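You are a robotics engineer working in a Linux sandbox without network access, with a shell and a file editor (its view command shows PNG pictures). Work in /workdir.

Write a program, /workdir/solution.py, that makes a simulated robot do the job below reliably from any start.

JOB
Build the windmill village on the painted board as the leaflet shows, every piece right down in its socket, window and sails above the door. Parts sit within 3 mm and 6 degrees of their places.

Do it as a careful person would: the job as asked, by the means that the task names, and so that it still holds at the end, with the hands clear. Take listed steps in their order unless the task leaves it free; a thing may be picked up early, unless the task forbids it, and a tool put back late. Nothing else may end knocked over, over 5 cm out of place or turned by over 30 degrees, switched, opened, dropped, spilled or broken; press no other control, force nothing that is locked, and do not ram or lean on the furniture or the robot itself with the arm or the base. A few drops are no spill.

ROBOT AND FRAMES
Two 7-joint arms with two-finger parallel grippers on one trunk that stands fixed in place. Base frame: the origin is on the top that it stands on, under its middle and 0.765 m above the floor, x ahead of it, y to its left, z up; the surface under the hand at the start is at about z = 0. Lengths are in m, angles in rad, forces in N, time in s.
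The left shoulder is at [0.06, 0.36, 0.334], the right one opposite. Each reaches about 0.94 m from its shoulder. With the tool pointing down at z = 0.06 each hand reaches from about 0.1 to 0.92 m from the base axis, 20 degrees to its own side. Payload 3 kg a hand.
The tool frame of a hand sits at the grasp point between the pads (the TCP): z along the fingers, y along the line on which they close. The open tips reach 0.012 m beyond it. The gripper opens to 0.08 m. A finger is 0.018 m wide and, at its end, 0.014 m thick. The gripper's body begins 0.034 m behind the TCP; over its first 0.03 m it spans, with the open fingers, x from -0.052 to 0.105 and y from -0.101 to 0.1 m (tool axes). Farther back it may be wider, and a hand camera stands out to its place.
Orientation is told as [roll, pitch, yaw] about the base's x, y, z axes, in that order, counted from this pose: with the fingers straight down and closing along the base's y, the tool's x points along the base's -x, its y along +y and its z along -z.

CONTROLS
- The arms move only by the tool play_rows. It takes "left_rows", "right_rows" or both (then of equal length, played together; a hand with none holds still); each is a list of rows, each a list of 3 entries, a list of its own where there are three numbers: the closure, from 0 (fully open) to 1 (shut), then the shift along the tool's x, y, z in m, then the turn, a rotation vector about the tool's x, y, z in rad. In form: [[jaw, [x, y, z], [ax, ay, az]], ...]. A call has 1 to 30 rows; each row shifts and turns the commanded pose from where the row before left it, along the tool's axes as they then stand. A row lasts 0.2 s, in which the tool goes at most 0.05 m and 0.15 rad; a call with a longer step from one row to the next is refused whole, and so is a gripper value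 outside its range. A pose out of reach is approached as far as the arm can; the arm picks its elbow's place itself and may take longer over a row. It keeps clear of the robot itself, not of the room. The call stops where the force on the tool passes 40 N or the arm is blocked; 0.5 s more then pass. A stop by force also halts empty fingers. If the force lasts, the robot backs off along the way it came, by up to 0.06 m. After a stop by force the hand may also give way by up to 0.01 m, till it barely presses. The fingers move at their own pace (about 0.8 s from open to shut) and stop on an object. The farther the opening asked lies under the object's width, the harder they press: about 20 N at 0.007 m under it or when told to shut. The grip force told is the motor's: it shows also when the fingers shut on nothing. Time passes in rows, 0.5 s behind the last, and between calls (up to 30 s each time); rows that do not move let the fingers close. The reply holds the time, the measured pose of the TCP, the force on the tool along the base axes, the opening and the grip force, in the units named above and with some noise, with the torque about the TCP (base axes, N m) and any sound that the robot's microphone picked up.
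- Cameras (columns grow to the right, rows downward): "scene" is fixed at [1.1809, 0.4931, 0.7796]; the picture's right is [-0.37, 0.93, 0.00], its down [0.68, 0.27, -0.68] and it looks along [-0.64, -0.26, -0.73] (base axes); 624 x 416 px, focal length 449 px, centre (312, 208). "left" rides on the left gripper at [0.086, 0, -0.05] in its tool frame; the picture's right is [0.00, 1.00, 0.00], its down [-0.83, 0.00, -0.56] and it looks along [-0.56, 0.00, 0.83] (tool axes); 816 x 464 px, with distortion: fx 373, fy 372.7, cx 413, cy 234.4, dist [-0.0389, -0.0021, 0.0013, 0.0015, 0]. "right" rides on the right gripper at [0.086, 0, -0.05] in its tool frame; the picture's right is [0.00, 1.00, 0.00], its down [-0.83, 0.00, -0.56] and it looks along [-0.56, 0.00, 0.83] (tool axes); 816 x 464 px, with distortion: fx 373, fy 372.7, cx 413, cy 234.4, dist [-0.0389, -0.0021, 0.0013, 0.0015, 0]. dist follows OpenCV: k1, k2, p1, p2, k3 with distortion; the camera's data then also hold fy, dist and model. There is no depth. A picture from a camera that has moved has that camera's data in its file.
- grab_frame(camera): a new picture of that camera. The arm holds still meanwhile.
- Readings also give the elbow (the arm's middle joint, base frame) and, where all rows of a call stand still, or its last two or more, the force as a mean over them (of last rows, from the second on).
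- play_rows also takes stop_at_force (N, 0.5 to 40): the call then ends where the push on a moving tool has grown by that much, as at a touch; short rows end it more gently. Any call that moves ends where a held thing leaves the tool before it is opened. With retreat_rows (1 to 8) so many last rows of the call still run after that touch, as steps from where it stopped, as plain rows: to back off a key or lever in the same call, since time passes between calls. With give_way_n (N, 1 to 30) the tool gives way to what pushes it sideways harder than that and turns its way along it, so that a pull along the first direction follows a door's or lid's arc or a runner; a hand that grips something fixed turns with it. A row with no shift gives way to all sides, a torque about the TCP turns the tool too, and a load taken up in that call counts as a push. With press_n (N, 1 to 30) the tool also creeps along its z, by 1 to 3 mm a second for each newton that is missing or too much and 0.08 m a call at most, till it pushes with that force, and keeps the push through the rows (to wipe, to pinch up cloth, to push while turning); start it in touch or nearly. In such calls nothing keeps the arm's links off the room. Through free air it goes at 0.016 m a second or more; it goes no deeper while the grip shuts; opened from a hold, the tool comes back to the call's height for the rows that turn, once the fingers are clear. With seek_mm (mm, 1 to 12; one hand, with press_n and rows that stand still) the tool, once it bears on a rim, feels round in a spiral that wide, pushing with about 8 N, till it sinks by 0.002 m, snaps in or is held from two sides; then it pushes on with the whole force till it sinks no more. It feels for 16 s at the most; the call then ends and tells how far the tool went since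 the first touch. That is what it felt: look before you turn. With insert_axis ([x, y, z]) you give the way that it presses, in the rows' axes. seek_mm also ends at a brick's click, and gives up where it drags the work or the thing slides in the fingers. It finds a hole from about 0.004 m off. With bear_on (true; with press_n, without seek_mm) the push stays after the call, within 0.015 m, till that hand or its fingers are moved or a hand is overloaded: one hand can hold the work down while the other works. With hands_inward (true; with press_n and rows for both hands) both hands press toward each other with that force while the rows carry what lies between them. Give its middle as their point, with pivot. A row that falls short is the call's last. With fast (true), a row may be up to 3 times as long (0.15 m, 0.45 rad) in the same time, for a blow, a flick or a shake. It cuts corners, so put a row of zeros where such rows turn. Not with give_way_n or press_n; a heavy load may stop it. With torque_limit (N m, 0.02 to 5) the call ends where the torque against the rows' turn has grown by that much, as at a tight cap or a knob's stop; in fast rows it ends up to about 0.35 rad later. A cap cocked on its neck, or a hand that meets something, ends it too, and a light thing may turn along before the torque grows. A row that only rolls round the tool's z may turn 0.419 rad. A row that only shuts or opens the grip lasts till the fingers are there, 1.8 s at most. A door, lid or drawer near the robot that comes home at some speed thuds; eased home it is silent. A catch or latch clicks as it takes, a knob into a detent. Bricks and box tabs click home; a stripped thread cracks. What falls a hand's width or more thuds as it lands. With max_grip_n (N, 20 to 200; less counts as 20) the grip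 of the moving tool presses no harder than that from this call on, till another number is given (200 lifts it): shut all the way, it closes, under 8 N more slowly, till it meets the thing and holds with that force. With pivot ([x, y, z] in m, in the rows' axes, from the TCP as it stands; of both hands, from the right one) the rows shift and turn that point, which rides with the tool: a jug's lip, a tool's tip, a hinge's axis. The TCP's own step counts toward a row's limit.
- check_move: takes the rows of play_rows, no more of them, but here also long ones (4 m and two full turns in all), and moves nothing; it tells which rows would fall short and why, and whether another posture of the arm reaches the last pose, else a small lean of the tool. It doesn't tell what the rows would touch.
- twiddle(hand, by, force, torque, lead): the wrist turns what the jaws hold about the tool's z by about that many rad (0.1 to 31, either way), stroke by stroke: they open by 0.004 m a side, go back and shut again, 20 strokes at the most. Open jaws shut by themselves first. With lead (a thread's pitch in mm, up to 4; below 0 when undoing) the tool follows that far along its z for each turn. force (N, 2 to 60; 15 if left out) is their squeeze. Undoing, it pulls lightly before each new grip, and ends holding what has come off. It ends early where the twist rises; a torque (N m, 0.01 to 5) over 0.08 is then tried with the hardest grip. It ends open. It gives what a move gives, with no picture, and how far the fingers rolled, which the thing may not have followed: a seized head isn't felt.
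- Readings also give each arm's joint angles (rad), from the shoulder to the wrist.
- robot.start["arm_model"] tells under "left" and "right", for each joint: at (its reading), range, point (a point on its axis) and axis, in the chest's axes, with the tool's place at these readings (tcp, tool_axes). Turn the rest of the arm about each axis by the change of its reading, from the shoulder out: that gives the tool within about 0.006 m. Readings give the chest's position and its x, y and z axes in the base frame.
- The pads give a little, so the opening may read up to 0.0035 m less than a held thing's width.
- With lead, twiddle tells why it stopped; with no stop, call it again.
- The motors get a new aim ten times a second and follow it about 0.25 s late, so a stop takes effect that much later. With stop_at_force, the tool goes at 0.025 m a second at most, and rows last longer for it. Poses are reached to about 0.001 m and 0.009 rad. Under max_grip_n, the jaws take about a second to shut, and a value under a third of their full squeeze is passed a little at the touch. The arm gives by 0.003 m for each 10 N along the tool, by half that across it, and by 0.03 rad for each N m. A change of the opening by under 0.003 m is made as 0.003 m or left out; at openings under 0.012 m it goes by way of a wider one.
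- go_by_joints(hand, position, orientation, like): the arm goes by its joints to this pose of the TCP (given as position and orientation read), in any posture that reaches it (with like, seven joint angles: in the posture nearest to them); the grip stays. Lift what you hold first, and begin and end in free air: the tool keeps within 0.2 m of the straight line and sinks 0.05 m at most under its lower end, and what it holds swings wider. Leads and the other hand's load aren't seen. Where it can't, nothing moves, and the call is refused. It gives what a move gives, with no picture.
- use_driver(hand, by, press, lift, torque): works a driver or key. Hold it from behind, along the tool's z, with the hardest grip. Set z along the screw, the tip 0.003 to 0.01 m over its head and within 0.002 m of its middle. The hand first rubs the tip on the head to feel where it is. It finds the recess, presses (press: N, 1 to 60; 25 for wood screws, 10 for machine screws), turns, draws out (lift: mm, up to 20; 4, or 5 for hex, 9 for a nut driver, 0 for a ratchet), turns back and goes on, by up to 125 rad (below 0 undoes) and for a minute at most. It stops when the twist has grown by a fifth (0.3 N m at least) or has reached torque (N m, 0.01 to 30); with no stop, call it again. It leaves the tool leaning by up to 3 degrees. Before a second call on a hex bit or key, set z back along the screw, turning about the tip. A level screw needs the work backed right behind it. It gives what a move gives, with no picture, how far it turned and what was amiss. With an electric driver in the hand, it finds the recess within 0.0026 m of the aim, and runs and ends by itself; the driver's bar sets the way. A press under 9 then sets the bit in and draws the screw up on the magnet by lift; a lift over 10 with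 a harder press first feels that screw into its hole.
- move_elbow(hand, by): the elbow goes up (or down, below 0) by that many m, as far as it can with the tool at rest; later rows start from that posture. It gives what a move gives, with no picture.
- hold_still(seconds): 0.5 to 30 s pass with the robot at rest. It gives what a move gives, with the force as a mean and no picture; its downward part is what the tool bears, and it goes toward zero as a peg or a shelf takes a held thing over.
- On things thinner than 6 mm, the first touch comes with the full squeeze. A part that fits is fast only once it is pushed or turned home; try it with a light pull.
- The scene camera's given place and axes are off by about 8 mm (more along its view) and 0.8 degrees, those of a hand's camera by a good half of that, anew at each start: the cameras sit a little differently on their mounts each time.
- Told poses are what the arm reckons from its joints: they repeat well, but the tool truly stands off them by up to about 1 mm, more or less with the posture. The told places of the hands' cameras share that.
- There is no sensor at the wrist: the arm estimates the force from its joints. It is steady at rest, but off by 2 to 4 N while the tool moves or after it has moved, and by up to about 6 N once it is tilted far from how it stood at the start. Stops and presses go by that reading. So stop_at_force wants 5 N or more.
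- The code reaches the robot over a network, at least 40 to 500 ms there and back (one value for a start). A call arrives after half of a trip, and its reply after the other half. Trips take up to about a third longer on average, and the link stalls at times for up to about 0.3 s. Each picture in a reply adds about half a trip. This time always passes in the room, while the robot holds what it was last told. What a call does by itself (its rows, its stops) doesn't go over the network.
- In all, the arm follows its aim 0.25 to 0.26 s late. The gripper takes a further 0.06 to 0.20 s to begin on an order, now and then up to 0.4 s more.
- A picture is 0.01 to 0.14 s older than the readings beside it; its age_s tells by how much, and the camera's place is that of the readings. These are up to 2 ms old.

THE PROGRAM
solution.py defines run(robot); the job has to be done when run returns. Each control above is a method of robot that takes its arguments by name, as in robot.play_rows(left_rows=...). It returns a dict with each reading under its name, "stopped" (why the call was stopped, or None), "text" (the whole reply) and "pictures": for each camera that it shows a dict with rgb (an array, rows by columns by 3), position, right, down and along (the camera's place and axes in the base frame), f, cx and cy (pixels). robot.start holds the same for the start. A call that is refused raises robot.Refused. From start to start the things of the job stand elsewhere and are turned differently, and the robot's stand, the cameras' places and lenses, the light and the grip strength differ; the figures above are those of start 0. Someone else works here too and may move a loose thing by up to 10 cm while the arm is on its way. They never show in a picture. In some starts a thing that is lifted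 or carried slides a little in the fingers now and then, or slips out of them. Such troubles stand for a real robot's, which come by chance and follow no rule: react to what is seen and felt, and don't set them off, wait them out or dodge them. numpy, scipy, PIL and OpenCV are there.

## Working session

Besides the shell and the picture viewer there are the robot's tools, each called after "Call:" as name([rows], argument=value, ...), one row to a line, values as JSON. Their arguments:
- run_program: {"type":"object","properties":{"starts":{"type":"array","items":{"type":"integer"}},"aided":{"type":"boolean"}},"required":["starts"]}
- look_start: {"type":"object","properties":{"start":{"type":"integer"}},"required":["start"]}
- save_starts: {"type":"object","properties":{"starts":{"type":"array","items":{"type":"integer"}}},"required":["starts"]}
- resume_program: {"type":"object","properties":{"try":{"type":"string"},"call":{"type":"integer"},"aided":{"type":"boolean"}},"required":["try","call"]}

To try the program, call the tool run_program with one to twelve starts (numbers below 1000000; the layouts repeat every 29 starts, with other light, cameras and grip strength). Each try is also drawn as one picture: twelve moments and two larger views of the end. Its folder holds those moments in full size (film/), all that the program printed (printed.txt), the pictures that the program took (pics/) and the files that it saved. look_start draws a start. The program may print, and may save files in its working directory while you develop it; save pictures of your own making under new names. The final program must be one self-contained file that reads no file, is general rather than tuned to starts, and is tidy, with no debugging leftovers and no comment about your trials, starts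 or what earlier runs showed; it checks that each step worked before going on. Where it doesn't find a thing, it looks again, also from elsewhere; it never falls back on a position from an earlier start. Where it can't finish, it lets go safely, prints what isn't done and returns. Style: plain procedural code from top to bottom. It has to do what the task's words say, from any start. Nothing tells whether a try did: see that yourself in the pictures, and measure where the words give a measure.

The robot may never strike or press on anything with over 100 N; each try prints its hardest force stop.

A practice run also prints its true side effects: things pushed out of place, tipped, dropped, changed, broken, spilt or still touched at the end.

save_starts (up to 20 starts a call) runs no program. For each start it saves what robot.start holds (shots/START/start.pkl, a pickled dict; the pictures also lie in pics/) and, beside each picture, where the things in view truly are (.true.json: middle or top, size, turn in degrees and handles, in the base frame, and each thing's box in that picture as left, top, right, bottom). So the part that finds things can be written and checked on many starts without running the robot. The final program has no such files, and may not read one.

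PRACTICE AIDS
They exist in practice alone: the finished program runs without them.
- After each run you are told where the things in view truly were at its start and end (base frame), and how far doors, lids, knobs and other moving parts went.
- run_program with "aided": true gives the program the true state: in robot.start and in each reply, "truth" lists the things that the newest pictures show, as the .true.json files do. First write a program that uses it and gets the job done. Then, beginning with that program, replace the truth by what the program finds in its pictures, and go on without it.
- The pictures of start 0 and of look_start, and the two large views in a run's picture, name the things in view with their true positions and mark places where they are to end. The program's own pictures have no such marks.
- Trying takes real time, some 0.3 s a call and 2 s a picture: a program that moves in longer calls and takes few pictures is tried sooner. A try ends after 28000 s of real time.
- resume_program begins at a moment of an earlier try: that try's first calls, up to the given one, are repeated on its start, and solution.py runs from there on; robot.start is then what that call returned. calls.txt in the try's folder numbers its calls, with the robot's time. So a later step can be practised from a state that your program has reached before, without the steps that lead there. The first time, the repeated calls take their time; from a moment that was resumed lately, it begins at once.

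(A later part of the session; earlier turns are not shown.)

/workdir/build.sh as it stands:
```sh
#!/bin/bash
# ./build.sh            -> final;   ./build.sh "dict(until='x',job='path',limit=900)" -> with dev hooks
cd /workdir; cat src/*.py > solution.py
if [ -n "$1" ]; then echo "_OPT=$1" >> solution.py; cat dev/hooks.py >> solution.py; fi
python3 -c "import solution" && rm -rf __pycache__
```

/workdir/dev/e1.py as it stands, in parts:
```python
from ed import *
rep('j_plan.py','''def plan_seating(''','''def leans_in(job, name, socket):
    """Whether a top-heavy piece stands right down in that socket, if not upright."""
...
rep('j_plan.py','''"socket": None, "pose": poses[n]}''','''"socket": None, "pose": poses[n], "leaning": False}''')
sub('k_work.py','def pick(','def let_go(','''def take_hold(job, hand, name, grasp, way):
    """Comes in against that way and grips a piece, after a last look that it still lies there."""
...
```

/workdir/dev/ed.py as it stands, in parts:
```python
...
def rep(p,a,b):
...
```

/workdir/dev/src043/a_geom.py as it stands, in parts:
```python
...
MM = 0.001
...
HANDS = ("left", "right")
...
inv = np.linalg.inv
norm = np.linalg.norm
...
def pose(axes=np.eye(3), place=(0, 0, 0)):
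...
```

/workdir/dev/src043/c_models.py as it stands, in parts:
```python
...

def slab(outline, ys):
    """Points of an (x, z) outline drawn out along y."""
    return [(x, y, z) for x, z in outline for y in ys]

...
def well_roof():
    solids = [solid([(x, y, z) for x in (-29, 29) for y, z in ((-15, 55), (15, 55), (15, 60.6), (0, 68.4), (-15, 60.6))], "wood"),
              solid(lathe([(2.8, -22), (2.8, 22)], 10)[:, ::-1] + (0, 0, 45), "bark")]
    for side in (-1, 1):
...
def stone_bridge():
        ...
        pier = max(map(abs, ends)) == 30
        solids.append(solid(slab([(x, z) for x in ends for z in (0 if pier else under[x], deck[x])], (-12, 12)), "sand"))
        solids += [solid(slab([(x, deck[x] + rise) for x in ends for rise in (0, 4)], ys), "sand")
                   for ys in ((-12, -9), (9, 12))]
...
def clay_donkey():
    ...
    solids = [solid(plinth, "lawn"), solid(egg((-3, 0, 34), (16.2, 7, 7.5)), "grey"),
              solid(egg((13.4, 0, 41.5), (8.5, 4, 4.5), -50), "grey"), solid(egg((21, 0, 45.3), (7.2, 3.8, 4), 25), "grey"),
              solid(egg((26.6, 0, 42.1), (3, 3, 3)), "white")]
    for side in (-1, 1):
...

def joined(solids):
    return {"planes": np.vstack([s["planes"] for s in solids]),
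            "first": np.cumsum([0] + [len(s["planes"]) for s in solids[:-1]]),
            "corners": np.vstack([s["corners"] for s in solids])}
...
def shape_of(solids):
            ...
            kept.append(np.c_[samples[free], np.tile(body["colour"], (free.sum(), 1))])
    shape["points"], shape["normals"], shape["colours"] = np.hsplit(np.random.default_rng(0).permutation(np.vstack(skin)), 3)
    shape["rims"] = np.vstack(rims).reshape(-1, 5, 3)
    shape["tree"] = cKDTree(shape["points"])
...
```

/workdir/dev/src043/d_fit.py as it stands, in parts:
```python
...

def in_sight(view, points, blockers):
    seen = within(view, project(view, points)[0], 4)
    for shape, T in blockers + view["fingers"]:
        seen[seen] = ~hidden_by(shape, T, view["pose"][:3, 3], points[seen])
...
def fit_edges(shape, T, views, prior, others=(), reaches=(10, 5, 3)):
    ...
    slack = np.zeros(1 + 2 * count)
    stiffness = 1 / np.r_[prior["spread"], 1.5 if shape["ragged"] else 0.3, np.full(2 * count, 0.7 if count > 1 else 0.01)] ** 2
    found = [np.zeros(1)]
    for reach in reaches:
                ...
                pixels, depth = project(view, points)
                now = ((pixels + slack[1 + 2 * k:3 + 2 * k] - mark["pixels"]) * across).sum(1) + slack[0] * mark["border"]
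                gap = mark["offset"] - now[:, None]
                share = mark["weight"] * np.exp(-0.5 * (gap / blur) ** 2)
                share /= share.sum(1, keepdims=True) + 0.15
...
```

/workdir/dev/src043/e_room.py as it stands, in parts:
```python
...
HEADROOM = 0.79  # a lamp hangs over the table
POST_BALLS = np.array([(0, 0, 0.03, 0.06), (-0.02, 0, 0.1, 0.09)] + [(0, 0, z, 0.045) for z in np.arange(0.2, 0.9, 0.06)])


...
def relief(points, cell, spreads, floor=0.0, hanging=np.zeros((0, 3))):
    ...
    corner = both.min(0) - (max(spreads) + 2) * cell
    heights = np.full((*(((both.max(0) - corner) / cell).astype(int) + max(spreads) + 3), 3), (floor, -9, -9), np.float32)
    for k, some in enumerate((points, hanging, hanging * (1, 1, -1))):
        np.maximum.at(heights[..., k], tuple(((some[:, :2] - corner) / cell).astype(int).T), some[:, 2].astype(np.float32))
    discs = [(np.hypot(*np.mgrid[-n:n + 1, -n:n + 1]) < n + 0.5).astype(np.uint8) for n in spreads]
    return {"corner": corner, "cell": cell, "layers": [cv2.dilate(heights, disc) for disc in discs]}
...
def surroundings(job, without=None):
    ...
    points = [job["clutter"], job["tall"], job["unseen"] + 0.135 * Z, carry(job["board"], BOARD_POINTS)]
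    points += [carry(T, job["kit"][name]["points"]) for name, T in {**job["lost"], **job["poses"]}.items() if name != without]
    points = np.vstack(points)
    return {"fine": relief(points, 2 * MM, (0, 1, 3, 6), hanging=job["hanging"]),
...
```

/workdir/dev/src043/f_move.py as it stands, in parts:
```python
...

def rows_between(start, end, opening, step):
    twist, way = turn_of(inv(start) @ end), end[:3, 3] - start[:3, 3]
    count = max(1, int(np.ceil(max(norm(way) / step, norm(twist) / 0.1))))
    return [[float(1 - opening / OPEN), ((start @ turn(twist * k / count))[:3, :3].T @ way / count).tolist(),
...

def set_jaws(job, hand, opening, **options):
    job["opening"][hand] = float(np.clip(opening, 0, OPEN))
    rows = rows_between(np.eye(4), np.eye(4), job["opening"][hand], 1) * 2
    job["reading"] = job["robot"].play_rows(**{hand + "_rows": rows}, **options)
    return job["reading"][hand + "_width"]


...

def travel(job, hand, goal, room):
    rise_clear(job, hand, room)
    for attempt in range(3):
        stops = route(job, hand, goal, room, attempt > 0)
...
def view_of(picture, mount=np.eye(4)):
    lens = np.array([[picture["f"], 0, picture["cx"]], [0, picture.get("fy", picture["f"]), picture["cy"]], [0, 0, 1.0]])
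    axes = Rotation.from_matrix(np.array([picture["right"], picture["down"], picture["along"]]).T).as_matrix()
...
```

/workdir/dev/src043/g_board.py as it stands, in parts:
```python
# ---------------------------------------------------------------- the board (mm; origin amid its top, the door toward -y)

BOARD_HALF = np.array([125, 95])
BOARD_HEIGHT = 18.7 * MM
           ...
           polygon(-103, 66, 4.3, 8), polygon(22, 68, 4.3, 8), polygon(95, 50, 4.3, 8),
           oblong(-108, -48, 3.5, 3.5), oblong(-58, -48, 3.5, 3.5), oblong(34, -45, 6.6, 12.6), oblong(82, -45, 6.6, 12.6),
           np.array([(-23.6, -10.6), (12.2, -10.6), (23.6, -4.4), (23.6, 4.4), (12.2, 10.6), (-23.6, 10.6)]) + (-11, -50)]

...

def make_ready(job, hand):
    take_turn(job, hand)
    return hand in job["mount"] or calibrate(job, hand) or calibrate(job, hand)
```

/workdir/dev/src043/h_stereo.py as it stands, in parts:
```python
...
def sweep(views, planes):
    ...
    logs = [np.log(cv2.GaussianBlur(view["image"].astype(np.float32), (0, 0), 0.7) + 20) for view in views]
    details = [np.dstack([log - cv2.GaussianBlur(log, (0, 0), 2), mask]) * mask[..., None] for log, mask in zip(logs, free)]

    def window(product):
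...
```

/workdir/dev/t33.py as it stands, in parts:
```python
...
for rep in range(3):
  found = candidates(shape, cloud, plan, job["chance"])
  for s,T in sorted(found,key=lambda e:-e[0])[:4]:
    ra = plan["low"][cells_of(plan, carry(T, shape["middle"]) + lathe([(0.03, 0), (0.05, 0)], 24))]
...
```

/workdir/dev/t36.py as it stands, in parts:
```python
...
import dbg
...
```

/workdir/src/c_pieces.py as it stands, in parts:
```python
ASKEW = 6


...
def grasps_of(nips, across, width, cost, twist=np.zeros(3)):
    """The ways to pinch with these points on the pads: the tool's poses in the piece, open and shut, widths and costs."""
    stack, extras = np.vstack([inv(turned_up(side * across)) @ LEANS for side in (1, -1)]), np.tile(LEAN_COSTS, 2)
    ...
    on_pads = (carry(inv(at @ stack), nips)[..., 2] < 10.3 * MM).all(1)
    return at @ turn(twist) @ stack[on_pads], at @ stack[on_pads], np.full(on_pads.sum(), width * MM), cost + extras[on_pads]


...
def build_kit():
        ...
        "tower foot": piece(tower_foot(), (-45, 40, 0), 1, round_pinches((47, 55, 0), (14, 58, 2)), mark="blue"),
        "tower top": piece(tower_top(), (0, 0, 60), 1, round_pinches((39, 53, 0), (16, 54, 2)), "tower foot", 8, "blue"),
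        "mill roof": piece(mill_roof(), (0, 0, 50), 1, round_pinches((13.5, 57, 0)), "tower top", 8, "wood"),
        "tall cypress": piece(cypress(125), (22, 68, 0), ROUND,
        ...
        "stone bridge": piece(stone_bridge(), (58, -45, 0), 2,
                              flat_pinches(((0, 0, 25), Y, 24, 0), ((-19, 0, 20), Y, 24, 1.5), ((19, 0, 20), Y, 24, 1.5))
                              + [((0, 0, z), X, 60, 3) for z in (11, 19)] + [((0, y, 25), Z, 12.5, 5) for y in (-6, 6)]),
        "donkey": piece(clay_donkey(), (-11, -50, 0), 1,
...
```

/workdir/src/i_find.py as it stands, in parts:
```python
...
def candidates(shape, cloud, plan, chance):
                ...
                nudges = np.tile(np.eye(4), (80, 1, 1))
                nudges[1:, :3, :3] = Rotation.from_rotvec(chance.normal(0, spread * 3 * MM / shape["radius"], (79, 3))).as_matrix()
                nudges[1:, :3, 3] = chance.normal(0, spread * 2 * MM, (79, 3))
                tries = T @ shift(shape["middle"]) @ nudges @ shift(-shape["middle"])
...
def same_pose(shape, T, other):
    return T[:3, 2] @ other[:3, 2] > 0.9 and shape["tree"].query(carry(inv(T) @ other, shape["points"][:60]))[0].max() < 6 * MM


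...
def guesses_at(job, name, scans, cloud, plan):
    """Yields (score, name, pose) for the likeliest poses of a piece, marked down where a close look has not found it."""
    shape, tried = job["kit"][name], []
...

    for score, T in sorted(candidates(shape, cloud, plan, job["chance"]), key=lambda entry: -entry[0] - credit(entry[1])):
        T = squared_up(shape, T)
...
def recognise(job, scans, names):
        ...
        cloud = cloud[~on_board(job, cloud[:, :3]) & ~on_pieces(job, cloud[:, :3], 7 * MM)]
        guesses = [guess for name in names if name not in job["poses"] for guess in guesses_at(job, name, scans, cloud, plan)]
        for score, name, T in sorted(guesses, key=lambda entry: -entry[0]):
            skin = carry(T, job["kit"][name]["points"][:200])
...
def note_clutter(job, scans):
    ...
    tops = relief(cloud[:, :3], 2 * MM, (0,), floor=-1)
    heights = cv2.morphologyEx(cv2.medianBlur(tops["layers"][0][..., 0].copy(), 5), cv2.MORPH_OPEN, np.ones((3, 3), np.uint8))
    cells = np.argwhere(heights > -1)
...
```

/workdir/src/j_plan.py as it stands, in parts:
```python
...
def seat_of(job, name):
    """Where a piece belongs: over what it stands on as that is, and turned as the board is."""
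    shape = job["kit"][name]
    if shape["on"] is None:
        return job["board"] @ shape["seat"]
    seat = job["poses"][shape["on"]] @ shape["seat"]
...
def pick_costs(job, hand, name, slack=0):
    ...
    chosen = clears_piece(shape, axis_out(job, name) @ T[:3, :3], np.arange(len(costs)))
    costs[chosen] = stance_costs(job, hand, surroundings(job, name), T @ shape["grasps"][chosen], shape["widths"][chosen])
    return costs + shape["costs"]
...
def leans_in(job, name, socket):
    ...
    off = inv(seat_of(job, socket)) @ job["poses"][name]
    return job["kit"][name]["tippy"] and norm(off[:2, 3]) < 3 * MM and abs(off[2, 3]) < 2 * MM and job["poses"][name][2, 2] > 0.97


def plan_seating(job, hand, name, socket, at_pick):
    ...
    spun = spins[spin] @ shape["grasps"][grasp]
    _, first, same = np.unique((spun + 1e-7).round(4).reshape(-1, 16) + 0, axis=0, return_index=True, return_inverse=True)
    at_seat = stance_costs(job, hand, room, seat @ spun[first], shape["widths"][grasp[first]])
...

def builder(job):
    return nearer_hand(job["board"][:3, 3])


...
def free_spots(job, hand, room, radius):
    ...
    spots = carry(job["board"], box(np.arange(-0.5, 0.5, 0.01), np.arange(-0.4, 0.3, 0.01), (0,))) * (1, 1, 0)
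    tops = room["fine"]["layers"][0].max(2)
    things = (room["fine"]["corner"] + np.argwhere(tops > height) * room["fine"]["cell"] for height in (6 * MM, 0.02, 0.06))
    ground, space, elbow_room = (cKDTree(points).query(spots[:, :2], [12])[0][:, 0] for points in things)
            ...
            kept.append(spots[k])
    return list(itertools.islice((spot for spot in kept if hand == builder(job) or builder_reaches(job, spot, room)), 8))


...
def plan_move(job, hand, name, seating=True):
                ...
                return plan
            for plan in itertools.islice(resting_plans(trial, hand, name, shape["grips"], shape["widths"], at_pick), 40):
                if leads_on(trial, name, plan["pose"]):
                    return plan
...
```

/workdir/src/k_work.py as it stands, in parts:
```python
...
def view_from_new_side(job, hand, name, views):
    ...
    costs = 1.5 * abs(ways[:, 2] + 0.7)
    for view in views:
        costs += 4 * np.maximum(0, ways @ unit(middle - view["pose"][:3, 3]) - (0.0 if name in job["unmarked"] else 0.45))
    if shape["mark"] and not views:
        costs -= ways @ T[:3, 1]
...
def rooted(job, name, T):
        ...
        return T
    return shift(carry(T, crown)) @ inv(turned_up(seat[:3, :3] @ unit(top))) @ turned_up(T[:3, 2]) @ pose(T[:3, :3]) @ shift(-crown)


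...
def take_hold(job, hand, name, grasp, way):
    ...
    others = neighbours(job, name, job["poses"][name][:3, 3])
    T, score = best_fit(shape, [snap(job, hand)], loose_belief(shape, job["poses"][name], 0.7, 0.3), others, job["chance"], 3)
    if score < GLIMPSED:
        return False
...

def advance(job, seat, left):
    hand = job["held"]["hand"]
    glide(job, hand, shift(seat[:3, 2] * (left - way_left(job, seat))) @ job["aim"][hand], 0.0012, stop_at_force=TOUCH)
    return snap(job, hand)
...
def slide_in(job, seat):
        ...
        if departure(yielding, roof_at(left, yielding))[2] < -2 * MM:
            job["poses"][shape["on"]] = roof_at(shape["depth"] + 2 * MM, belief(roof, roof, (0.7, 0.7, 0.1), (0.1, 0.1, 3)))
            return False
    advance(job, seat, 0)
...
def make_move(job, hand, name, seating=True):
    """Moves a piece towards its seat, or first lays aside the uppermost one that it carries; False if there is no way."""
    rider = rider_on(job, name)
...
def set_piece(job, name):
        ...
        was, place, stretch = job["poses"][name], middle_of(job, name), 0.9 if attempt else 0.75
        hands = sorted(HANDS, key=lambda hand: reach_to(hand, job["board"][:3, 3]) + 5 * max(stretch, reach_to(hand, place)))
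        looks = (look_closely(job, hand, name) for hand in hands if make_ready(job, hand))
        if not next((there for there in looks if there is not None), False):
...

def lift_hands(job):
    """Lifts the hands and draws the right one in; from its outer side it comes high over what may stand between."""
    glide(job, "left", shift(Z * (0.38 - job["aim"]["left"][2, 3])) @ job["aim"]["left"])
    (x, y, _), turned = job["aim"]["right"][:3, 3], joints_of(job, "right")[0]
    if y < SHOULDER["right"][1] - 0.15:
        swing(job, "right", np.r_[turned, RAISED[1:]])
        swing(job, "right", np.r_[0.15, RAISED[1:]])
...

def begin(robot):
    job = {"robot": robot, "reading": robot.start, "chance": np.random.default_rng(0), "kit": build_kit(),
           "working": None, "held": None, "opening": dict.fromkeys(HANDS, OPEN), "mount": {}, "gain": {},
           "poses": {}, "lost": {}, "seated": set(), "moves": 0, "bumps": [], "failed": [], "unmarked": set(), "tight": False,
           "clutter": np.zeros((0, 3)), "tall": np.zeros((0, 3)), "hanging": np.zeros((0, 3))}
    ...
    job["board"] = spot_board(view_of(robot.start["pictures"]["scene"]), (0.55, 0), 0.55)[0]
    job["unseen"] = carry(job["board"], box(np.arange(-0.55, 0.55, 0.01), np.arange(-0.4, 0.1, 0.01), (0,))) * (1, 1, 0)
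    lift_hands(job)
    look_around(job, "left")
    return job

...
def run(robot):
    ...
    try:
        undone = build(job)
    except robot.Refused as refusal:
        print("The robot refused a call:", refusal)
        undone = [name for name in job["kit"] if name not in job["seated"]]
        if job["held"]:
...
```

```bash
cd /workdir && cp -r src dev/src045 && sed -n 112,119p src/c_models.py && sed -n 125,129p src/c_models.py && sed -n 115,136p src/d_fit.py && cd dev && cat > tidy.py <<'E'
from ed import *
R=[
('c_models.py','''    solids = [solid([(x, y, z) for x in (-29, 29) for y, z in ((-15, 55), (15, 55), (15, 60.6), (0, 68.4), (-15, 60.6))], "wood"),
''','''    gable = ((-15, 55), (15, 55), (15, 60.6), (0, 68.4), (-15, 60.6))
    solids = [solid([(x, y, z) for x in (-29, 29) for y, z in gable], "wood"),
'''),
('c_models.py','''        solids.append(solid(slab([(x, z) for x in ends for z in (0 if pier else under[x], deck[x])], (-12, 12)), "sand"))
''','''        section = [(x, z) for x in ends for z in (0 if pier else under[x], deck[x])]
        solids.append(solid(slab(section, (-12, 12)), "sand"))
'''),
('c_models.py','''-50), "grey"), solid(egg((21''','''-50), "grey"),
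              solid(egg((21'''),
('c_models.py','''    shape["points"], shape["normals"], shape["colours"] = np.hsplit(np.random.default_rng(0).permutation(np.vstack(skin)), 3)
''','''    shuffled = np.random.default_rng(0).permutation(np.vstack(skin))
    shape["points"], shape["normals"], shape["colours"] = np.hsplit(shuffled, 3)
'''),
('c_models.py','''def slab(outline, ys):
    """Points of an (x, z) outline drawn out along y."""
    return [(x, y, z) for x, z in outline for y in ys]''','''def slab(section, ys):
    """Points of an (x, z) section drawn out along y."""
    return [(x, y, z) for x, z in section for y in ys]'''),
('c_models.py','def joined(solids):\n','def joined(solids):\n    """Convex solids as one body that may hide things."""\n'),
('c_pieces.py','''The ways to pinch with these points on the pads: the tool's poses in the piece, open and shut, widths and costs.''','''The ways to pinch these points: the tool's poses in the piece, open and shut, their widths and their costs.'''),
('c_pieces.py','''    return at @ turn(twist) @ stack[on_pads], at @ stack[on_pads], np.full(on_pads.sum(), width * MM), cost + extras[on_pads]
''','''    stack = stack[on_pads]
    return at @ turn(twist) @ stack, at @ stack, np.full(len(stack), width * MM), cost + extras[on_pads]
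'''),
('c_pieces.py','''(16, 54, 2)), "tower foot", 8''','''(16, 54, 2)),
                           "tower foot", 8'''),
('c_pieces.py','''flat_pinches(((0, 0, 25), Y, 24, 0), ((-19, 0, 20), Y, 24, 1.5), ((19, 0, 20), Y, 24, 1.5))
                              + [((0, 0, z), X, 60, 3) for z in (11, 19)] + [''','''flat_pinches(((0, 0, 25), Y, 24, 0), *(((x, 0, 20), Y, 24, 1.5) for x in (-19, 19)))
                              + [((0, 0, z), X, 60, 3) for z in (11, 19)]
                              + ['''),
('c_pieces.py','ASKEW = 6\n','ASKEW = 6  # from this cost on, a pinch has its jaws askew\n'),
('d_fit.py','''else 0.3, np.full(2 * count''','''else 0.3,
                          np.full(2 * count'''),
('d_fit.py',''' * across).sum(1) + slack[0] * mark["border"]
''',''' * across).sum(1)
                now += slack[0] * mark["border"]
'''),
('d_fit.py','def in_sight(view, points, blockers):\n','def in_sight(view, points, blockers):\n    """Which points lie in the picture, hidden neither by these things nor by the fingers."""\n'),
('e_room.py','''0.09)] + [(0, 0, z, 0.045)''','''0.09)]
                      + [(0, 0, z, 0.045)'''),
('e_room.py','''    heights = np.full((*(((both.max(0) - corner) / cell).astype(int) + max(spreads) + 3), 3), (floor, -9, -9), np.float32)
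''','''    size = ((both.max(0) - corner) / cell).astype(int) + max(spreads) + 3
    heights = np.full((*size, 3), (floor, -9, -9), np.float32)
'''),
('e_room.py','''        np.maximum.at(heights[..., k], tuple(((some[:, :2] - corner) / cell).astype(int).T), some[:, 2].astype(np.float32))
''','''        cells = ((some[:, :2] - corner) / cell).astype(int)
        np.maximum.at(heights[..., k], tuple(cells.T), some[:, 2].astype(np.float32))
'''),
('e_room.py','''    points += [carry(T, job["kit"][name]["points"]) for name, T in {**job["lost"], **job["poses"]}.items() if name != without]
''','''    pieces = {**job["lost"], **job["poses"]}
    points += [carry(T, job["kit"][name]["points"]) for name, T in pieces.items() if name != without]
'''),
('f_move.py','''picture["cy"]], [0, 0, 1.0]])''','''picture["cy"]], Z])'''),
('f_move.py','def rows_between(start, end, opening, step):\n','def rows_between(start, end, opening, step):\n    """Rows that lead from one pose straight to another."""\n'),
('f_move.py','def set_jaws(job, hand, opening, **options):\n','def set_jaws(job, hand, opening):\n    """Drives the jaws to an opening and gives the width at which they stop."""\n'),
('f_move.py','''rows}, **options)
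    return job["reading"][hand + "_width"]''','''rows})
    return job["reading"][hand + "_width"]'''),
('f_move.py','def travel(job, hand, goal, room):\n','def travel(job, hand, goal, room):\n    """Takes the arm through free air to a posture; False if it finds no way or loses what it holds."""\n'),
('g_board.py','''the board (mm; origin amid its top, the door toward -y)

''','''the board

# Places on it are in mm from the middle of its top, with the mill's door toward -y.
'''),
('g_board.py','''3.5, 3.5), oblong(34, -45''','''3.5, 3.5),
           oblong(34, -45'''),
('g_board.py','''np.array([(-23.6, -10.6), (12.2, -10.6), (23.6, -4.4), (23.6, 4.4), (12.2, 10.6), (-23.6, 10.6)]) + (-11, -50)]''','''np.array([(-34.6, -60.6), (1.2, -60.6), (12.6, -54.4), (12.6, -45.6), (1.2, -39.4), (-34.6, -39.4)])]'''),
('g_board.py','def make_ready(job, hand):\n','def make_ready(job, hand):\n    """Gives this hand its turn; False if its camera can\'t be calibrated."""\n'),
('h_stereo.py','''mask[..., None] for log, mask''','''mask[..., None]
               for log, mask'''),
('i_find.py','''                nudges[1:, :3, :3] = Rotation.from_rotvec(chance.normal(0, spread * 3 * MM / shape["radius"], (79, 3))).as_matrix()
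''','''                twists = chance.normal(0, spread * 3 * MM / shape["radius"], (79, 3))
                nudges[1:, :3, :3] = Rotation.from_rotvec(twists).as_matrix()
'''),
('i_find.py','''    return T[:3, 2] @ other[:3, 2] > 0.9 and shape["tree"].query(carry(inv(T) @ other, shape["points"][:60]))[0].max() < 6 * MM
''','''    return T[:3, 2] @ other[:3, 2] > 0.9 and on_piece(shape, T, carry(other, shape["points"][:60]), 6 * MM).all()
'''),
('i_find.py','for the likeliest poses of a piece, marked down where a close look has not found it.',"for a piece's likeliest poses, marked down where a close look did not find it."),
('i_find.py','''    for score, T in sorted(candidates(shape, cloud, plan, job["chance"]), key=''','''    found = candidates(shape, cloud, plan, job["chance"])
    for score, T in sorted(found, key='''),
('i_find.py','''        guesses = [guess for name in names if name not in job["poses"] for guess in guesses_at(job, name, scans, cloud, plan)]
''','''        missing = [name for name in names if name not in job["poses"]]
        guesses = [guess for name in missing for guess in guesses_at(job, name, scans, cloud, plan)]
'''),
('i_find.py','''    heights = cv2.morphologyEx(cv2.medianBlur(tops["layers"][0][..., 0].copy(), 5), cv2.MORPH_OPEN''','''    heights = cv2.medianBlur(tops["layers"][0][..., 0].copy(), 5)
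    heights = cv2.morphologyEx(heights, cv2.MORPH_OPEN'''),
('j_plan.py','''    costs[chosen] = stance_costs(job, hand, surroundings(job, name), T @''','''    room = surroundings(job, name)
    costs[chosen] = stance_costs(job, hand, room, T @'''),
('j_plan.py','''    return job["kit"][name]["tippy"] and norm(off[:2, 3]) < 3 * MM and abs(off[2, 3]) < 2 * MM and job["poses"][name][2, 2] > 0.97
''','''    right_down = norm(off[:2, 3]) < 3 * MM and abs(off[2, 3]) < 2 * MM
    return job["kit"][name]["tippy"] and right_down and job["poses"][name][2, 2] > 0.97
'''),
('j_plan.py','''    _, first, same = np.unique((spun + 1e-7).round(4).reshape(-1, 16) + 0, axis=0,''','''    rounded = (spun + 1e-7).round(4).reshape(-1, 16) + 0
    _, first, same = np.unique(rounded, axis=0,'''),
('j_plan.py','''    tops = room["fine"]["layers"][0].max(2)
    things = (room["fine"]["corner"] + np.argwhere(tops > height) * room["fine"]["cell"] for''','''    tops, corner, cell = room["fine"]["layers"][0].max(2), room["fine"]["corner"], room["fine"]["cell"]
    things = (corner + np.argwhere(tops > height) * cell for'''),
('j_plan.py','''    return list(itertools.islice((spot for spot in kept if hand == builder(job) or builder_reaches(job, spot, room)), 8))
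''','''    usable = (spot for spot in kept if hand == builder(job) or builder_reaches(job, spot, room))
    return list(itertools.islice(usable, 8))
'''),
('j_plan.py','''            for plan in itertools.islice(resting_plans(trial, hand, name, shape["grips"], shape["widths"], at_pick), 40):
''','''            rests = resting_plans(trial, hand, name, shape["grips"], shape["widths"], at_pick)
            for plan in itertools.islice(rests, 40):
'''),
('j_plan.py','def builder(job):\n','def builder(job):\n    """The hand nearer to the board."""\n'),
('k_work.py','''    for view in views:
        costs += 4 * np.maximum(0, ways @ unit(middle - view["pose"][:3, 3]) - (0.0 if name in job["unmarked"] else 0.45))
''','''    overlap = 0 if name in job["unmarked"] else 0.45
    for view in views:
        costs += 4 * np.maximum(0, ways @ unit(middle - view["pose"][:3, 3]) - overlap)
'''),
('k_work.py','''    return shift(carry(T, crown)) @ inv(turned_up(seat[:3, :3] @ unit(top))) @ turned_up(T[:3, 2]) @ pose(T[:3, :3]) @ shift(-crown)
''','''    lean = inv(turned_up(seat[:3, :3] @ unit(top))) @ turned_up(T[:3, 2])
    return shift(carry(T, crown)) @ lean @ pose(T[:3, :3]) @ shift(-crown)
'''),
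('k_work.py','''    T, score = best_fit(shape, [snap(job, hand)], loose_belief(shape, job["poses"][name], 0.7, 0.3), others, job["chance"], 3)
''','''    prior = loose_belief(shape, job["poses"][name], 0.7, 0.3)
    T, score = best_fit(shape, [snap(job, hand)], prior, others, job["chance"], 3)
'''),
('k_work.py','''            job["poses"][shape["on"]] = roof_at(shape["depth"] + 2 * MM, belief(roof, roof, (0.7, 0.7, 0.1), (0.1, 0.1, 3)))
''','''            nudged = belief(roof, roof, (0.7, 0.7, 0.1), (0.1, 0.1, 3))
            job["poses"][shape["on"]] = roof_at(shape["depth"] + 2 * MM, nudged)
'''),
('k_work.py','''Moves a piece towards its seat, or first lays aside the uppermost one that it carries; False if there is no way.''','''Moves a piece toward its seat, or first lays aside the uppermost one on it; False if there is no way.'''),
('k_work.py','''        hands = sorted(HANDS, key=lambda hand: reach_to(hand, job["board"][:3, 3]) + 5 * max(stretch, reach_to(hand, place)))
''','''        board = job["board"][:3, 3]
        hands = sorted(HANDS, key=lambda hand: reach_to(hand, board) + 5 * max(stretch, reach_to(hand, place)))
'''),
('k_work.py','def advance(job, seat, left):\n','def advance(job, seat, left):\n    """Moves the held piece along its socket till so much way is left or it touches, and takes a picture."""\n'),
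('k_work.py','''def begin(robot):
''','''def begin(robot):
    """All that is known of the job, as the first readings and the scene camera tell it."""
'''),
('k_work.py','''"seated": set(), "moves": 0, "bumps": [], "failed": [], "unmarked": set(), "tight": False,''','''"seated": set(), "unmarked": set(),
           "moves": 0, "bumps": [], "failed": [], "tight": False,'''),
('k_work.py','''    job["unseen"] = carry(job["board"], box(np.arange(-0.55, 0.55, 0.01), np.arange(-0.4, 0.1, 0.01), (0,))) * (1, 1, 0)
    lift_hands(job)
    look_around(job, "left")
''','''    round_board = box(np.arange(-0.55, 0.55, 0.01), np.arange(-0.4, 0.1, 0.01), (0,))
    job["unseen"] = carry(job["board"], round_board) * (1, 1, 0)
'''),
('k_work.py','''        undone = build(job)
    except robot.Refused as refusal:
        print("The robot refused a call:", refusal)
''','''        lift_hands(job)
        look_around(job, "left")
        undone = build(job)
    except (robot.Refused, cv2.error, np.linalg.LinAlgError) as trouble:
        print("Can't go on:", trouble)
'''),
]
for r in R: rep(*r)
E
python3 tidy.py && cd .. && awk 'length>120{print FILENAME":"FNR": "$0}' src/*.py; grep -n "set_jaws(.*=" src/*.py; ./build.sh && cd dev && python3 t36.py 045_start145/job342.pkl | grep -v "^{" && python3 t32.py ../runs/037_start138/scan242.pkl | tail -4
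```

```text
    xs = (-30, -18, -16, -12, -6, 0, 6, 12, 16, 18, 30)
    under = {x: 9 + 11 * np.sqrt(max(0, 1 - (x / 18) ** 2)) for x in xs}
    deck = {x: 27 - 9 * (x / 30) ** 2 for x in xs}
    solids = []
    for ends in zip(xs, xs[1:]):
        pier = max(map(abs, ends)) == 30
        solids.append(solid(slab([(x, z) for x in ends for z in (0 if pier else under[x], deck[x])], (-12, 12)), "sand"))
        solids += [solid(slab([(x, deck[x] + rise) for x in ends for rise in (0, 4)], ys), "sand")
    plinth = [(x, side * y, z) for x, y in ((-23, 9.7), (12, 9.7), (23, 3.8)) for side in (-1, 1) for z in (0, 12)]
    solids = [solid(plinth, "lawn"), solid(egg((-3, 0, 34), (16.2, 7, 7.5)), "grey"),
              solid(egg((13.4, 0, 41.5), (8.5, 4, 4.5), -50), "grey"), solid(egg((21, 0, 45.3), (7.2, 3.8, 4), 25), "grey"),
              solid(egg((26.6, 0, 42.1), (3, 3, 3)), "white")]
    for side in (-1, 1):
    With several views each may slide by a fraction of a pixel, as the told camera poses are not exact."""
    frame, count = prior["frame"], len(views)
    slack = np.zeros(1 + 2 * count)
    stiffness = 1 / np.r_[prior["spread"], 1.5 if shape["ragged"] else 0.3, np.full(2 * count, 0.7 if count > 1 else 0.01)] ** 2
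    found = [np.zeros(1)]
    for reach in reaches:
        outlines = [outline(view, shape, T, list(others), 260) for view in views]
        marks = [(k, edge_marks(views[k], *seen, T, reach)) for k, seen in enumerate(outlines) if len(seen[0]) > 12]
        if not marks:
            return T, 0.0
        for blur in np.geomspace(reach / 2, max(0.6, reach / 6), 6):
            normal = np.diag(stiffness)
            pull = -stiffness * np.r_[departure(prior, T), slack]
            found = []
            for k, mark in marks:
                view, across = mark["view"], mark["across"]
                points = carry(T, mark["points"])
                pixels, depth = project(view, points)
                now = ((pixels + slack[1 + 2 * k:3 + 2 * k] - mark["pixels"]) * across).sum(1) + slack[0] * mark["border"]
                gap = mark["offset"] - now[:, None]
                share = mark["weight"] * np.exp(-0.5 * (gap / blur) ** 2)
                share /= share.sum(1, keepdims=True) + 0.15
short cypress -> short cypress w 23 at [ 7.59 -2.03 63.25] tilts 27 68
tower foot -> tower foot w 55 at [ 0.  0. 47.] tilts 0 0
olive tree -> olive tree w 49 at [ 0.  0. 51.] tilts 7 7
tall cypress -> tall cypress w 21 at [-0.75 -0.2  94.9 ] tilts 15 15
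stone bridge -> stone bridge w 24 at [ 0.  0. 25.] tilts 2 7
   stone well [860. 274.  25.] 1 2.89 True
   well roof [790. 428.  21.] 77 2.66 True
   stone bridge [177. 299.  21.] 8 2.83 True
   donkey [168. 416.  20.] 67 2.46 False
```

```bash
cd /workdir && rm -rf runs/045*/pics && ./build.sh && grep -c "_OPT" solution.py; md5sum solution.py; cp solution.py dev/final_v1.py; python3 -c "
import random; r=random.Random(1); s=[r.randrange(1000,999999) for _ in range(24)]; print([(x,x%29) for x in s])"
```

```text
0
b9050ef6f0fff149014fb385f8d3584e  solution.py
[(141891, 23), (597853, 18), (889598, 23), (842235, 17), (801875, 25), (67172, 8), (268459, 6), (124646, 4), (520501, 9), (798926, 5), (472325, 2), (496185, 24), (684244, 18), (399055, 15), (828036, 28), (221153, 28), (99418, 6), (512554, 8), (30724, 13), (937710, 24), (877363, 26), (409744, 3), (454789, 11), (637944, 2)]
```

Call:
run_program(starts=[2927,2928,2906,141891,597853,842235,801875,67172])

```text
start 2927: the program ran to its end; ended at 1506 s after 1137 calls; force stops 0; side effects: none; picture: runs/046_start2927/film.png
truly, at the start (base frame, m): painted village board middle [0.549, 0.183, 0.01], turned -180.0 degrees; mill tower foot middle [0.756, 0.405, 0.038], turned -146.0 degrees; mill tower top middle [0.864, 0.401, 0.033], turned 129.0 degrees; well roof middle [0.663, 0.438, 0.036], turned 44.0 degrees; mill roof middle [0.75, 0.277, 0.034], turned 91.0 degrees; sail cross middle [0.317, 0.326, 0.03], turned 179.0 degrees; tall cypress middle [0.35, 0.208, 0.071], turned 179.0 degrees; stone well middle [0.857, 0.307, 0.024], turned 179.0 degrees; stone bridge middle [0.199, 0.417, 0.024], turned -65.0 degrees; little olive tree middle [0.262, 0.116, 0.034], turned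 53.0 degrees; clay donkey middle [0.34, 0.437, 0.037], turned 164.0 degrees; short cypress middle [0.843, 0.183, 0.02], turned -72.0 degrees; windmill leaflet middle [0.537, -0.058, 0.133], turned 176.0 degrees; flower bunch middle [0.926, -0.019, 0.254], turned 90.0 degrees; village piece tray middle [0.282, 0.319, 0.014], turned 179.0 degrees
truly, at the end (base frame, m): painted village board middle [0.549, 0.183, 0.01], turned -180.0 degrees; mill tower foot middle [0.594, 0.148, 0.04], turned -180.0 degrees; mill tower top middle [0.594, 0.142, 0.087], turned 180.0 degrees; well roof middle [0.632, 0.232, 0.046], turned 0.0 degrees; mill roof middle [0.594, 0.145, 0.13], turned -178.0 degrees; sail cross middle [0.593, 0.176, 0.133], turned 89.0 degrees; tall cypress middle [0.527, 0.115, 0.073], turned 74.0 degrees; stone well middle [0.632, 0.231, 0.026], turned 103.0 degrees; stone bridge middle [0.491, 0.228, 0.026], turned -1.0 degrees; little olive tree middle [0.454, 0.133, 0.044], turned 34.0 degrees; clay donkey middle [0.557, 0.233, 0.039], turned 180.0 degrees; short cypress middle [0.652, 0.117, 0.053], turned -38.0 degrees
The village is built.

start 2928: the program ran to its end; ended at 4946 s after 2753 calls; force stops 0; side effects: none; picture: runs/046_start2928/film.png
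truly, at the start (base frame, m): painted village board middle [0.549, 0.183, 0.01], turned 180.0 degrees; mill tower foot middle [0.615, 0.407, 0.03], turned -6.0 degrees; mill tower top middle [0.86, 0.415, 0.033], turned 130.0 degrees; well roof middle [0.773, 0.406, 0.023], turned 173.0 degrees; mill roof middle [0.738, 0.3, 0.034], turned -173.0 degrees; sail cross middle [0.317, 0.326, 0.03], turned 179.0 degrees; tall cypress middle [0.35, 0.208, 0.071], turned 179.0 degrees; stone well middle [0.844, 0.32, 0.024], turned -150.0 degrees; stone bridge middle [0.204, 0.281, 0.024], turned 25.0 degrees; little olive tree middle [0.209, 0.196, 0.042], turned -31.0 degrees; clay donkey middle [0.34, 0.437, 0.037], turned 164.0 degrees; short cypress middle [0.812, 0.215, 0.02], turned 139.0 degrees; windmill leaflet middle [0.525, -0.057, 0.133], turned 176.0 degrees; flower bunch middle [0.926, -0.019, 0.254], turned 90.0 degrees; flower jug middle [0.946, -0.001, 0.101], turned 40.0 degrees; village piece tray middle [0.282, 0.319, 0.014], turned 179.0 degrees
truly, at the end (base frame, m): painted village board middle [0.549, 0.183, 0.01], turned -180.0 degrees; mill tower foot middle [0.595, 0.148, 0.04], turned -180.0 degrees; mill tower top middle [0.595, 0.143, 0.087], turned 180.0 degrees; well roof middle [0.773, 0.406, 0.023], turned 173.0 degrees; mill roof middle [0.596, 0.147, 0.13], turned -180.0 degrees; sail cross middle [0.317, 0.326, 0.03], turned 179.0 degrees; tall cypress middle [0.527, 0.115, 0.073], turned 91.0 degrees; stone well middle [0.844, 0.32, 0.024], turned -150.0 degrees; stone bridge middle [0.204, 0.281, 0.024], turned 25.0 degrees; little olive tree middle [0.209, 0.196, 0.042], turned -31.0 degrees; clay donkey middle [0.34,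 0.437, 0.037], turned 164.0 degrees; short cypress middle [0.812, 0.215, 0.02], turned 139.0 degrees
Not done: short cypress, olive tree, sail cross, stone well, well roof, stone bridge, donkey

start 2906: the program ran to its end; ended at 1369 s after 1035 calls; force stops 0; side effects: none; picture: runs/046_start2906/film.png
truly, at the start (base frame, m): painted village board middle [0.554, 0.202, 0.01], turned -179.0 degrees; mill tower foot middle [0.765, 0.411, 0.038], turned -146.0 degrees; mill tower top middle [0.873, 0.408, 0.033], turned 129.0 degrees; well roof middle [0.616, 0.373, 0.036], turned -167.0 degrees; mill roof middle [0.843, 0.298, 0.034], turned -179.0 degrees; sail cross middle [0.283, 0.324, 0.03], turned -177.0 degrees; tall cypress middle [0.333, 0.212, 0.071], turned 176.0 degrees; stone well middle [0.652, 0.433, 0.016], turned -32.0 degrees; stone bridge middle [0.181, 0.392, 0.024], turned 79.0 degrees; little olive tree middle [0.301, 0.117, 0.034], turned 122.0 degrees; clay donkey middle [0.361, 0.441, 0.037], turned 123.0 degrees; short cypress middle [0.86, 0.223, 0.051], turned 179.0 degrees; windmill leaflet middle [0.54, -0.073, 0.133], turned 180.0 degrees; village piece tray middle [0.272, 0.327, 0.014], turned 176.0 degrees; flower bunch middle [0.926, -0.019, 0.254], turned 90.0 degrees
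truly, at the end (base frame, m): painted village board middle [0.554, 0.202, 0.01], turned -179.0 degrees; mill tower foot middle [0.6, 0.168, 0.04], turned -178.0 degrees; mill tower top middle [0.601, 0.162, 0.087], turned -179.0 degrees; well roof middle [0.636, 0.251, 0.046], turned -179.0 degrees; mill roof middle [0.601, 0.165, 0.13], turned -178.0 degrees; sail cross middle [0.6, 0.197, 0.133], turned 92.0 degrees; tall cypress middle [0.534, 0.133, 0.073], turned 84.0 degrees; stone well middle [0.637, 0.251, 0.026], turned 1.0 degrees; stone bridge middle [0.495, 0.246, 0.026], turned -179.0 degrees; little olive tree middle [0.46, 0.15, 0.044], turned -160.0 degrees; clay donkey middle [0.561, 0.252, 0.039], turned -178.0 degrees; short cypress middle [0.659, 0.138, 0.053], turned 81.0 degrees
The village is built.

start 141891: the program ran to its end; ended at 1315 s after 979 calls; force stops 0; side effects: none; picture: runs/046_start141891/film.png
truly, at the start (base frame, m): painted village board middle [0.549, 0.183, 0.01], turned 180.0 degrees; mill tower foot middle [0.762, 0.417, 0.038], turned -172.0 degrees; mill tower top middle [0.844, 0.347, 0.033], turned -73.0 degrees; well roof middle [0.664, 0.447, 0.036], turned 150.0 degrees; mill roof middle [0.754, 0.305, 0.034], turned -121.0 degrees; sail cross middle [0.301, 0.33, 0.03], turned -180.0 degrees; tall cypress middle [0.336, 0.212, 0.071], turned -180.0 degrees; stone well middle [0.871, 0.27, 0.024], turned -2.0 degrees; stone bridge middle [0.218, 0.458, 0.02], turned 91.0 degrees; little olive tree middle [0.312, 0.121, 0.034], turned 21.0 degrees; clay donkey middle [0.19, 0.318, 0.037], turned -28.0 degrees; short cypress middle [0.85, 0.216, 0.051], turned 179.0 degrees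; windmill leaflet middle [0.556, -0.033, 0.133], turned -178.0 degrees; village piece tray middle [0.266, 0.322, 0.014], turned -180.0 degrees; flower bunch middle [0.926, -0.019, 0.254], turned 90.0 degrees; flower jug middle [0.946, -0.001, 0.101], turned 40.0 degrees
truly, at the end (base frame, m): painted village board middle [0.549, 0.183, 0.01], turned 180.0 degrees; mill tower foot middle [0.594, 0.148, 0.04], turned -180.0 degrees; mill tower top middle [0.594, 0.142, 0.087], turned -180.0 degrees; well roof middle [0.633, 0.23, 0.046], turned -180.0 degrees; mill roof middle [0.594, 0.145, 0.13], turned -179.0 degrees; sail cross middle [0.594, 0.176, 0.133], turned 95.0 degrees; tall cypress middle [0.527, 0.115, 0.073], turned 76.0 degrees; stone well middle [0.632, 0.231, 0.026], turned -47.0 degrees; stone bridge middle [0.491, 0.228, 0.026], turned 180.0 degrees; little olive tree middle [0.454, 0.133, 0.044], turned 105.0 degrees; clay donkey middle [0.556, 0.233, 0.039], turned -180.0 degrees; short cypress middle [0.652, 0.117, 0.053], turned 11.0 degrees
The village is built.

start 597853: the program ran to its end; ended at 1793 s after 1216 calls; force stops 0; side effects: none; picture: runs/046_start597853/film.png
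truly, at the start (base frame, m): painted village board middle [0.549, 0.183, 0.01], turned 180.0 degrees; mill tower foot middle [0.753, 0.395, 0.038], turned 25.0 degrees; mill tower top middle [0.648, 0.416, 0.025], turned 0.0 degrees; well roof middle [0.787, 0.282, 0.023], turned 97.0 degrees; mill roof middle [0.858, 0.396, 0.034], turned 128.0 degrees; sail cross middle [0.317, 0.326, 0.03], turned 179.0 degrees; tall cypress middle [0.35, 0.208, 0.071], turned 179.0 degrees; stone well middle [0.857, 0.306, 0.024], turned 179.0 degrees; stone bridge middle [0.163, 0.29, 0.02], turned -164.0 degrees; little olive tree middle [0.243, 0.133, 0.034], turned 115.0 degrees; clay donkey middle [0.205, 0.432, 0.037], turned -90.0 degrees; short cypress middle [0.647, 0.312, 0.012], turned 28.0 degrees; village piece tray middle [0.282, 0.319, 0.014], turned 179.0 degrees; windmill leaflet middle [0.543, -0.052, 0.133], turned 177.0 degrees; flower bunch middle [0.926, -0.019, 0.254], turned 90.0 degrees
truly, at the end (base frame, m): painted village board middle [0.549, 0.183, 0.01], turned -180.0 degrees; mill tower foot middle [0.594, 0.148, 0.04], turned -180.0 degrees; mill tower top middle [0.594, 0.142, 0.087], turned -180.0 degrees; well roof middle [0.632, 0.232, 0.046], turned 0.0 degrees; mill roof middle [0.595, 0.145, 0.13], turned -180.0 degrees; sail cross middle [0.594, 0.177, 0.133], turned 96.0 degrees; tall cypress middle [0.527, 0.115, 0.073], turned 35.0 degrees; stone well middle [0.632, 0.231, 0.026], turned 108.0 degrees; stone bridge middle [0.491, 0.228, 0.026], turned 0.0 degrees; little olive tree middle [0.454, 0.133, 0.044], turned 127.0 degrees; clay donkey middle [0.556, 0.233, 0.039], turned -180.0 degrees; short cypress middle [0.652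, 0.117, 0.053], turned -150.0 degrees
The village is built.

start 842235: the program ran to its end; ended at 1766 s after 1251 calls; force stops 0; side effects: none; picture: runs/046_start842235/film.png
truly, at the start (base frame, m): painted village board middle [0.554, 0.181, 0.01], turned -180.0 degrees; mill tower foot middle [0.752, 0.396, 0.038], turned 153.0 degrees; mill tower top middle [0.854, 0.43, 0.033], turned 158.0 degrees; well roof middle [0.656, 0.405, 0.036], turned 91.0 degrees; mill roof middle [0.755, 0.269, 0.034], turned -120.0 degrees; sail cross middle [0.35, 0.332, 0.03], turned -178.0 degrees; tall cypress middle [0.366, 0.213, 0.07], turned -175.0 degrees; stone well middle [0.841, 0.324, 0.024], turned 137.0 degrees; stone bridge middle [0.219, 0.346, 0.023], turned -164.0 degrees; little olive tree middle [0.245, 0.208, 0.041], turned 106.0 degrees; clay donkey middle [0.418, 0.403, 0.019], turned 46.0 degrees; short cypress middle [0.844, 0.264, 0.02], turned 40.0 degrees; windmill leaflet middle [0.515, -0.065, 0.133], turned 177.0 degrees; flower bunch middle [0.926, -0.019, 0.254], turned 90.0 degrees; village piece tray middle [0.314, 0.328, 0.014], turned 174.0 degrees; flower jug middle [0.946, -0.001, 0.101], turned 40.0 degrees
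truly, at the end (base frame, m): painted village board middle [0.554, 0.181, 0.01], turned -180.0 degrees; mill tower foot middle [0.599, 0.146, 0.04], turned -179.0 degrees; mill tower top middle [0.599, 0.141, 0.087], turned -179.0 degrees; well roof middle [0.636, 0.229, 0.046], turned -180.0 degrees; mill roof middle [0.599, 0.144, 0.13], turned -179.0 degrees; sail cross middle [0.599, 0.175, 0.133], turned 102.0 degrees; tall cypress middle [0.532, 0.113, 0.073], turned 47.0 degrees; stone well middle [0.637, 0.229, 0.026], turned 107.0 degrees; stone bridge middle [0.495, 0.225, 0.026], turned 179.0 degrees; little olive tree middle [0.459, 0.13, 0.044], turned -69.0 degrees; clay donkey middle [0.561, 0.23, 0.039], turned -180.0 degrees; short cypress middle [0.657, 0.115, 0.053], turned -27.0 degrees
The village is built.

start 801875: the program ran to its end; ended at 1576 s after 1221 calls; force stops 0; side effects: none; picture: runs/046_start801875/film.png
truly, at the start (base frame, m): painted village board middle [0.549, 0.199, 0.01], turned 178.0 degrees; mill tower foot middle [0.758, 0.41, 0.038], turned -147.0 degrees; mill tower top middle [0.629, 0.38, 0.025], turned 158.0 degrees; well roof middle [0.761, 0.223, 0.046], turned 178.0 degrees; mill roof middle [0.793, 0.282, 0.034], turned -94.0 degrees; sail cross middle [0.317, 0.326, 0.03], turned 179.0 degrees; tall cypress middle [0.35, 0.208, 0.071], turned 179.0 degrees; stone well middle [0.842, 0.374, 0.024], turned 138.0 degrees; stone bridge middle [0.193, 0.297, 0.024], turned -116.0 degrees; little olive tree middle [0.221, 0.159, 0.034], turned 56.0 degrees; clay donkey middle [0.331, 0.439, 0.037], turned -20.0 degrees; short cypress middle [0.849, 0.431, 0.02], turned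 -51.0 degrees; windmill leaflet middle [0.536, -0.084, 0.133], turned 166.0 degrees; flower bunch middle [0.926, -0.019, 0.254], turned 90.0 degrees; village piece tray middle [0.282, 0.319, 0.014], turned 179.0 degrees; flower jug middle [0.946, -0.001, 0.101], turned 40.0 degrees
truly, at the end (base frame, m): painted village board middle [0.549, 0.199, 0.01], turned 178.0 degrees; mill tower foot middle [0.593, 0.162, 0.04], turned 179.0 degrees; mill tower top middle [0.593, 0.156, 0.087], turned 179.0 degrees; well roof middle [0.633, 0.244, 0.046], turned 178.0 degrees; mill roof middle [0.593, 0.159, 0.13], turned 177.0 degrees; sail cross middle [0.596, 0.19, 0.133], turned 91.0 degrees; tall cypress middle [0.525, 0.131, 0.073], turned 61.0 degrees; stone well middle [0.634, 0.244, 0.026], turned 3.0 degrees; stone bridge middle [0.492, 0.245, 0.026], turned -2.0 degrees; little olive tree middle [0.453, 0.151, 0.044], turned -25.0 degrees; clay donkey middle [0.558, 0.249, 0.039], turned 179.0 degrees; short cypress middle [0.649, 0.13, 0.053], turned 167.0 degrees
The village is built.

start 67172: the program ran to its end; ended at 1338 s after 1105 calls; force stops 0; side effects: none; picture: runs/046_start67172/film.png
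truly, at the start (base frame, m): painted village board middle [0.556, 0.203, 0.01], turned 180.0 degrees; mill tower foot middle [0.66, 0.438, 0.03], turned 118.0 degrees; mill tower top middle [0.864, 0.401, 0.033], turned 129.0 degrees; well roof middle [0.654, 0.342, 0.036], turned -157.0 degrees; mill roof middle [0.764, 0.368, 0.034], turned -155.0 degrees; sail cross middle [0.307, 0.327, 0.03], turned 179.0 degrees; tall cypress middle [0.341, 0.209, 0.071], turned 179.0 degrees; stone well middle [0.849, 0.323, 0.024], turned -61.0 degrees; stone bridge middle [0.194, 0.269, 0.024], turned -97.0 degrees; little olive tree middle [0.229, 0.113, 0.034], turned -154.0 degrees; clay donkey middle [0.183, 0.341, 0.037], turned -69.0 degrees; short cypress middle [0.87, 0.259, 0.02], turned 37.0 degrees; windmill leaflet middle [0.525, -0.056, 0.133], turned -179.0 degrees; flower bunch middle [0.926, -0.019, 0.254], turned 90.0 degrees; flower jug middle [0.946, -0.001, 0.101], turned 40.0 degrees; village piece tray middle [0.272, 0.319, 0.014], turned 179.0 degrees
truly, at the end (base frame, m): painted village board middle [0.556, 0.203, 0.01], turned 180.0 degrees; mill tower foot middle [0.602, 0.168, 0.04], turned -180.0 degrees; mill tower top middle [0.601, 0.164, 0.087], turned 180.0 degrees; well roof middle [0.639, 0.251, 0.046], turned 180.0 degrees; mill roof middle [0.601, 0.167, 0.13], turned 178.0 degrees; sail cross middle [0.602, 0.198, 0.133], turned 63.0 degrees; tall cypress middle [0.534, 0.135, 0.073], turned 96.0 degrees; stone well middle [0.639, 0.252, 0.026], turned 166.0 degrees; stone bridge middle [0.498, 0.248, 0.026], turned -1.0 degrees; little olive tree middle [0.461, 0.154, 0.044], turned -112.0 degrees; clay donkey middle [0.563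, 0.253, 0.039], turned 180.0 degrees; short cypress middle [0.659, 0.137, 0.053], turned -40.0 degrees
The village is built.
```

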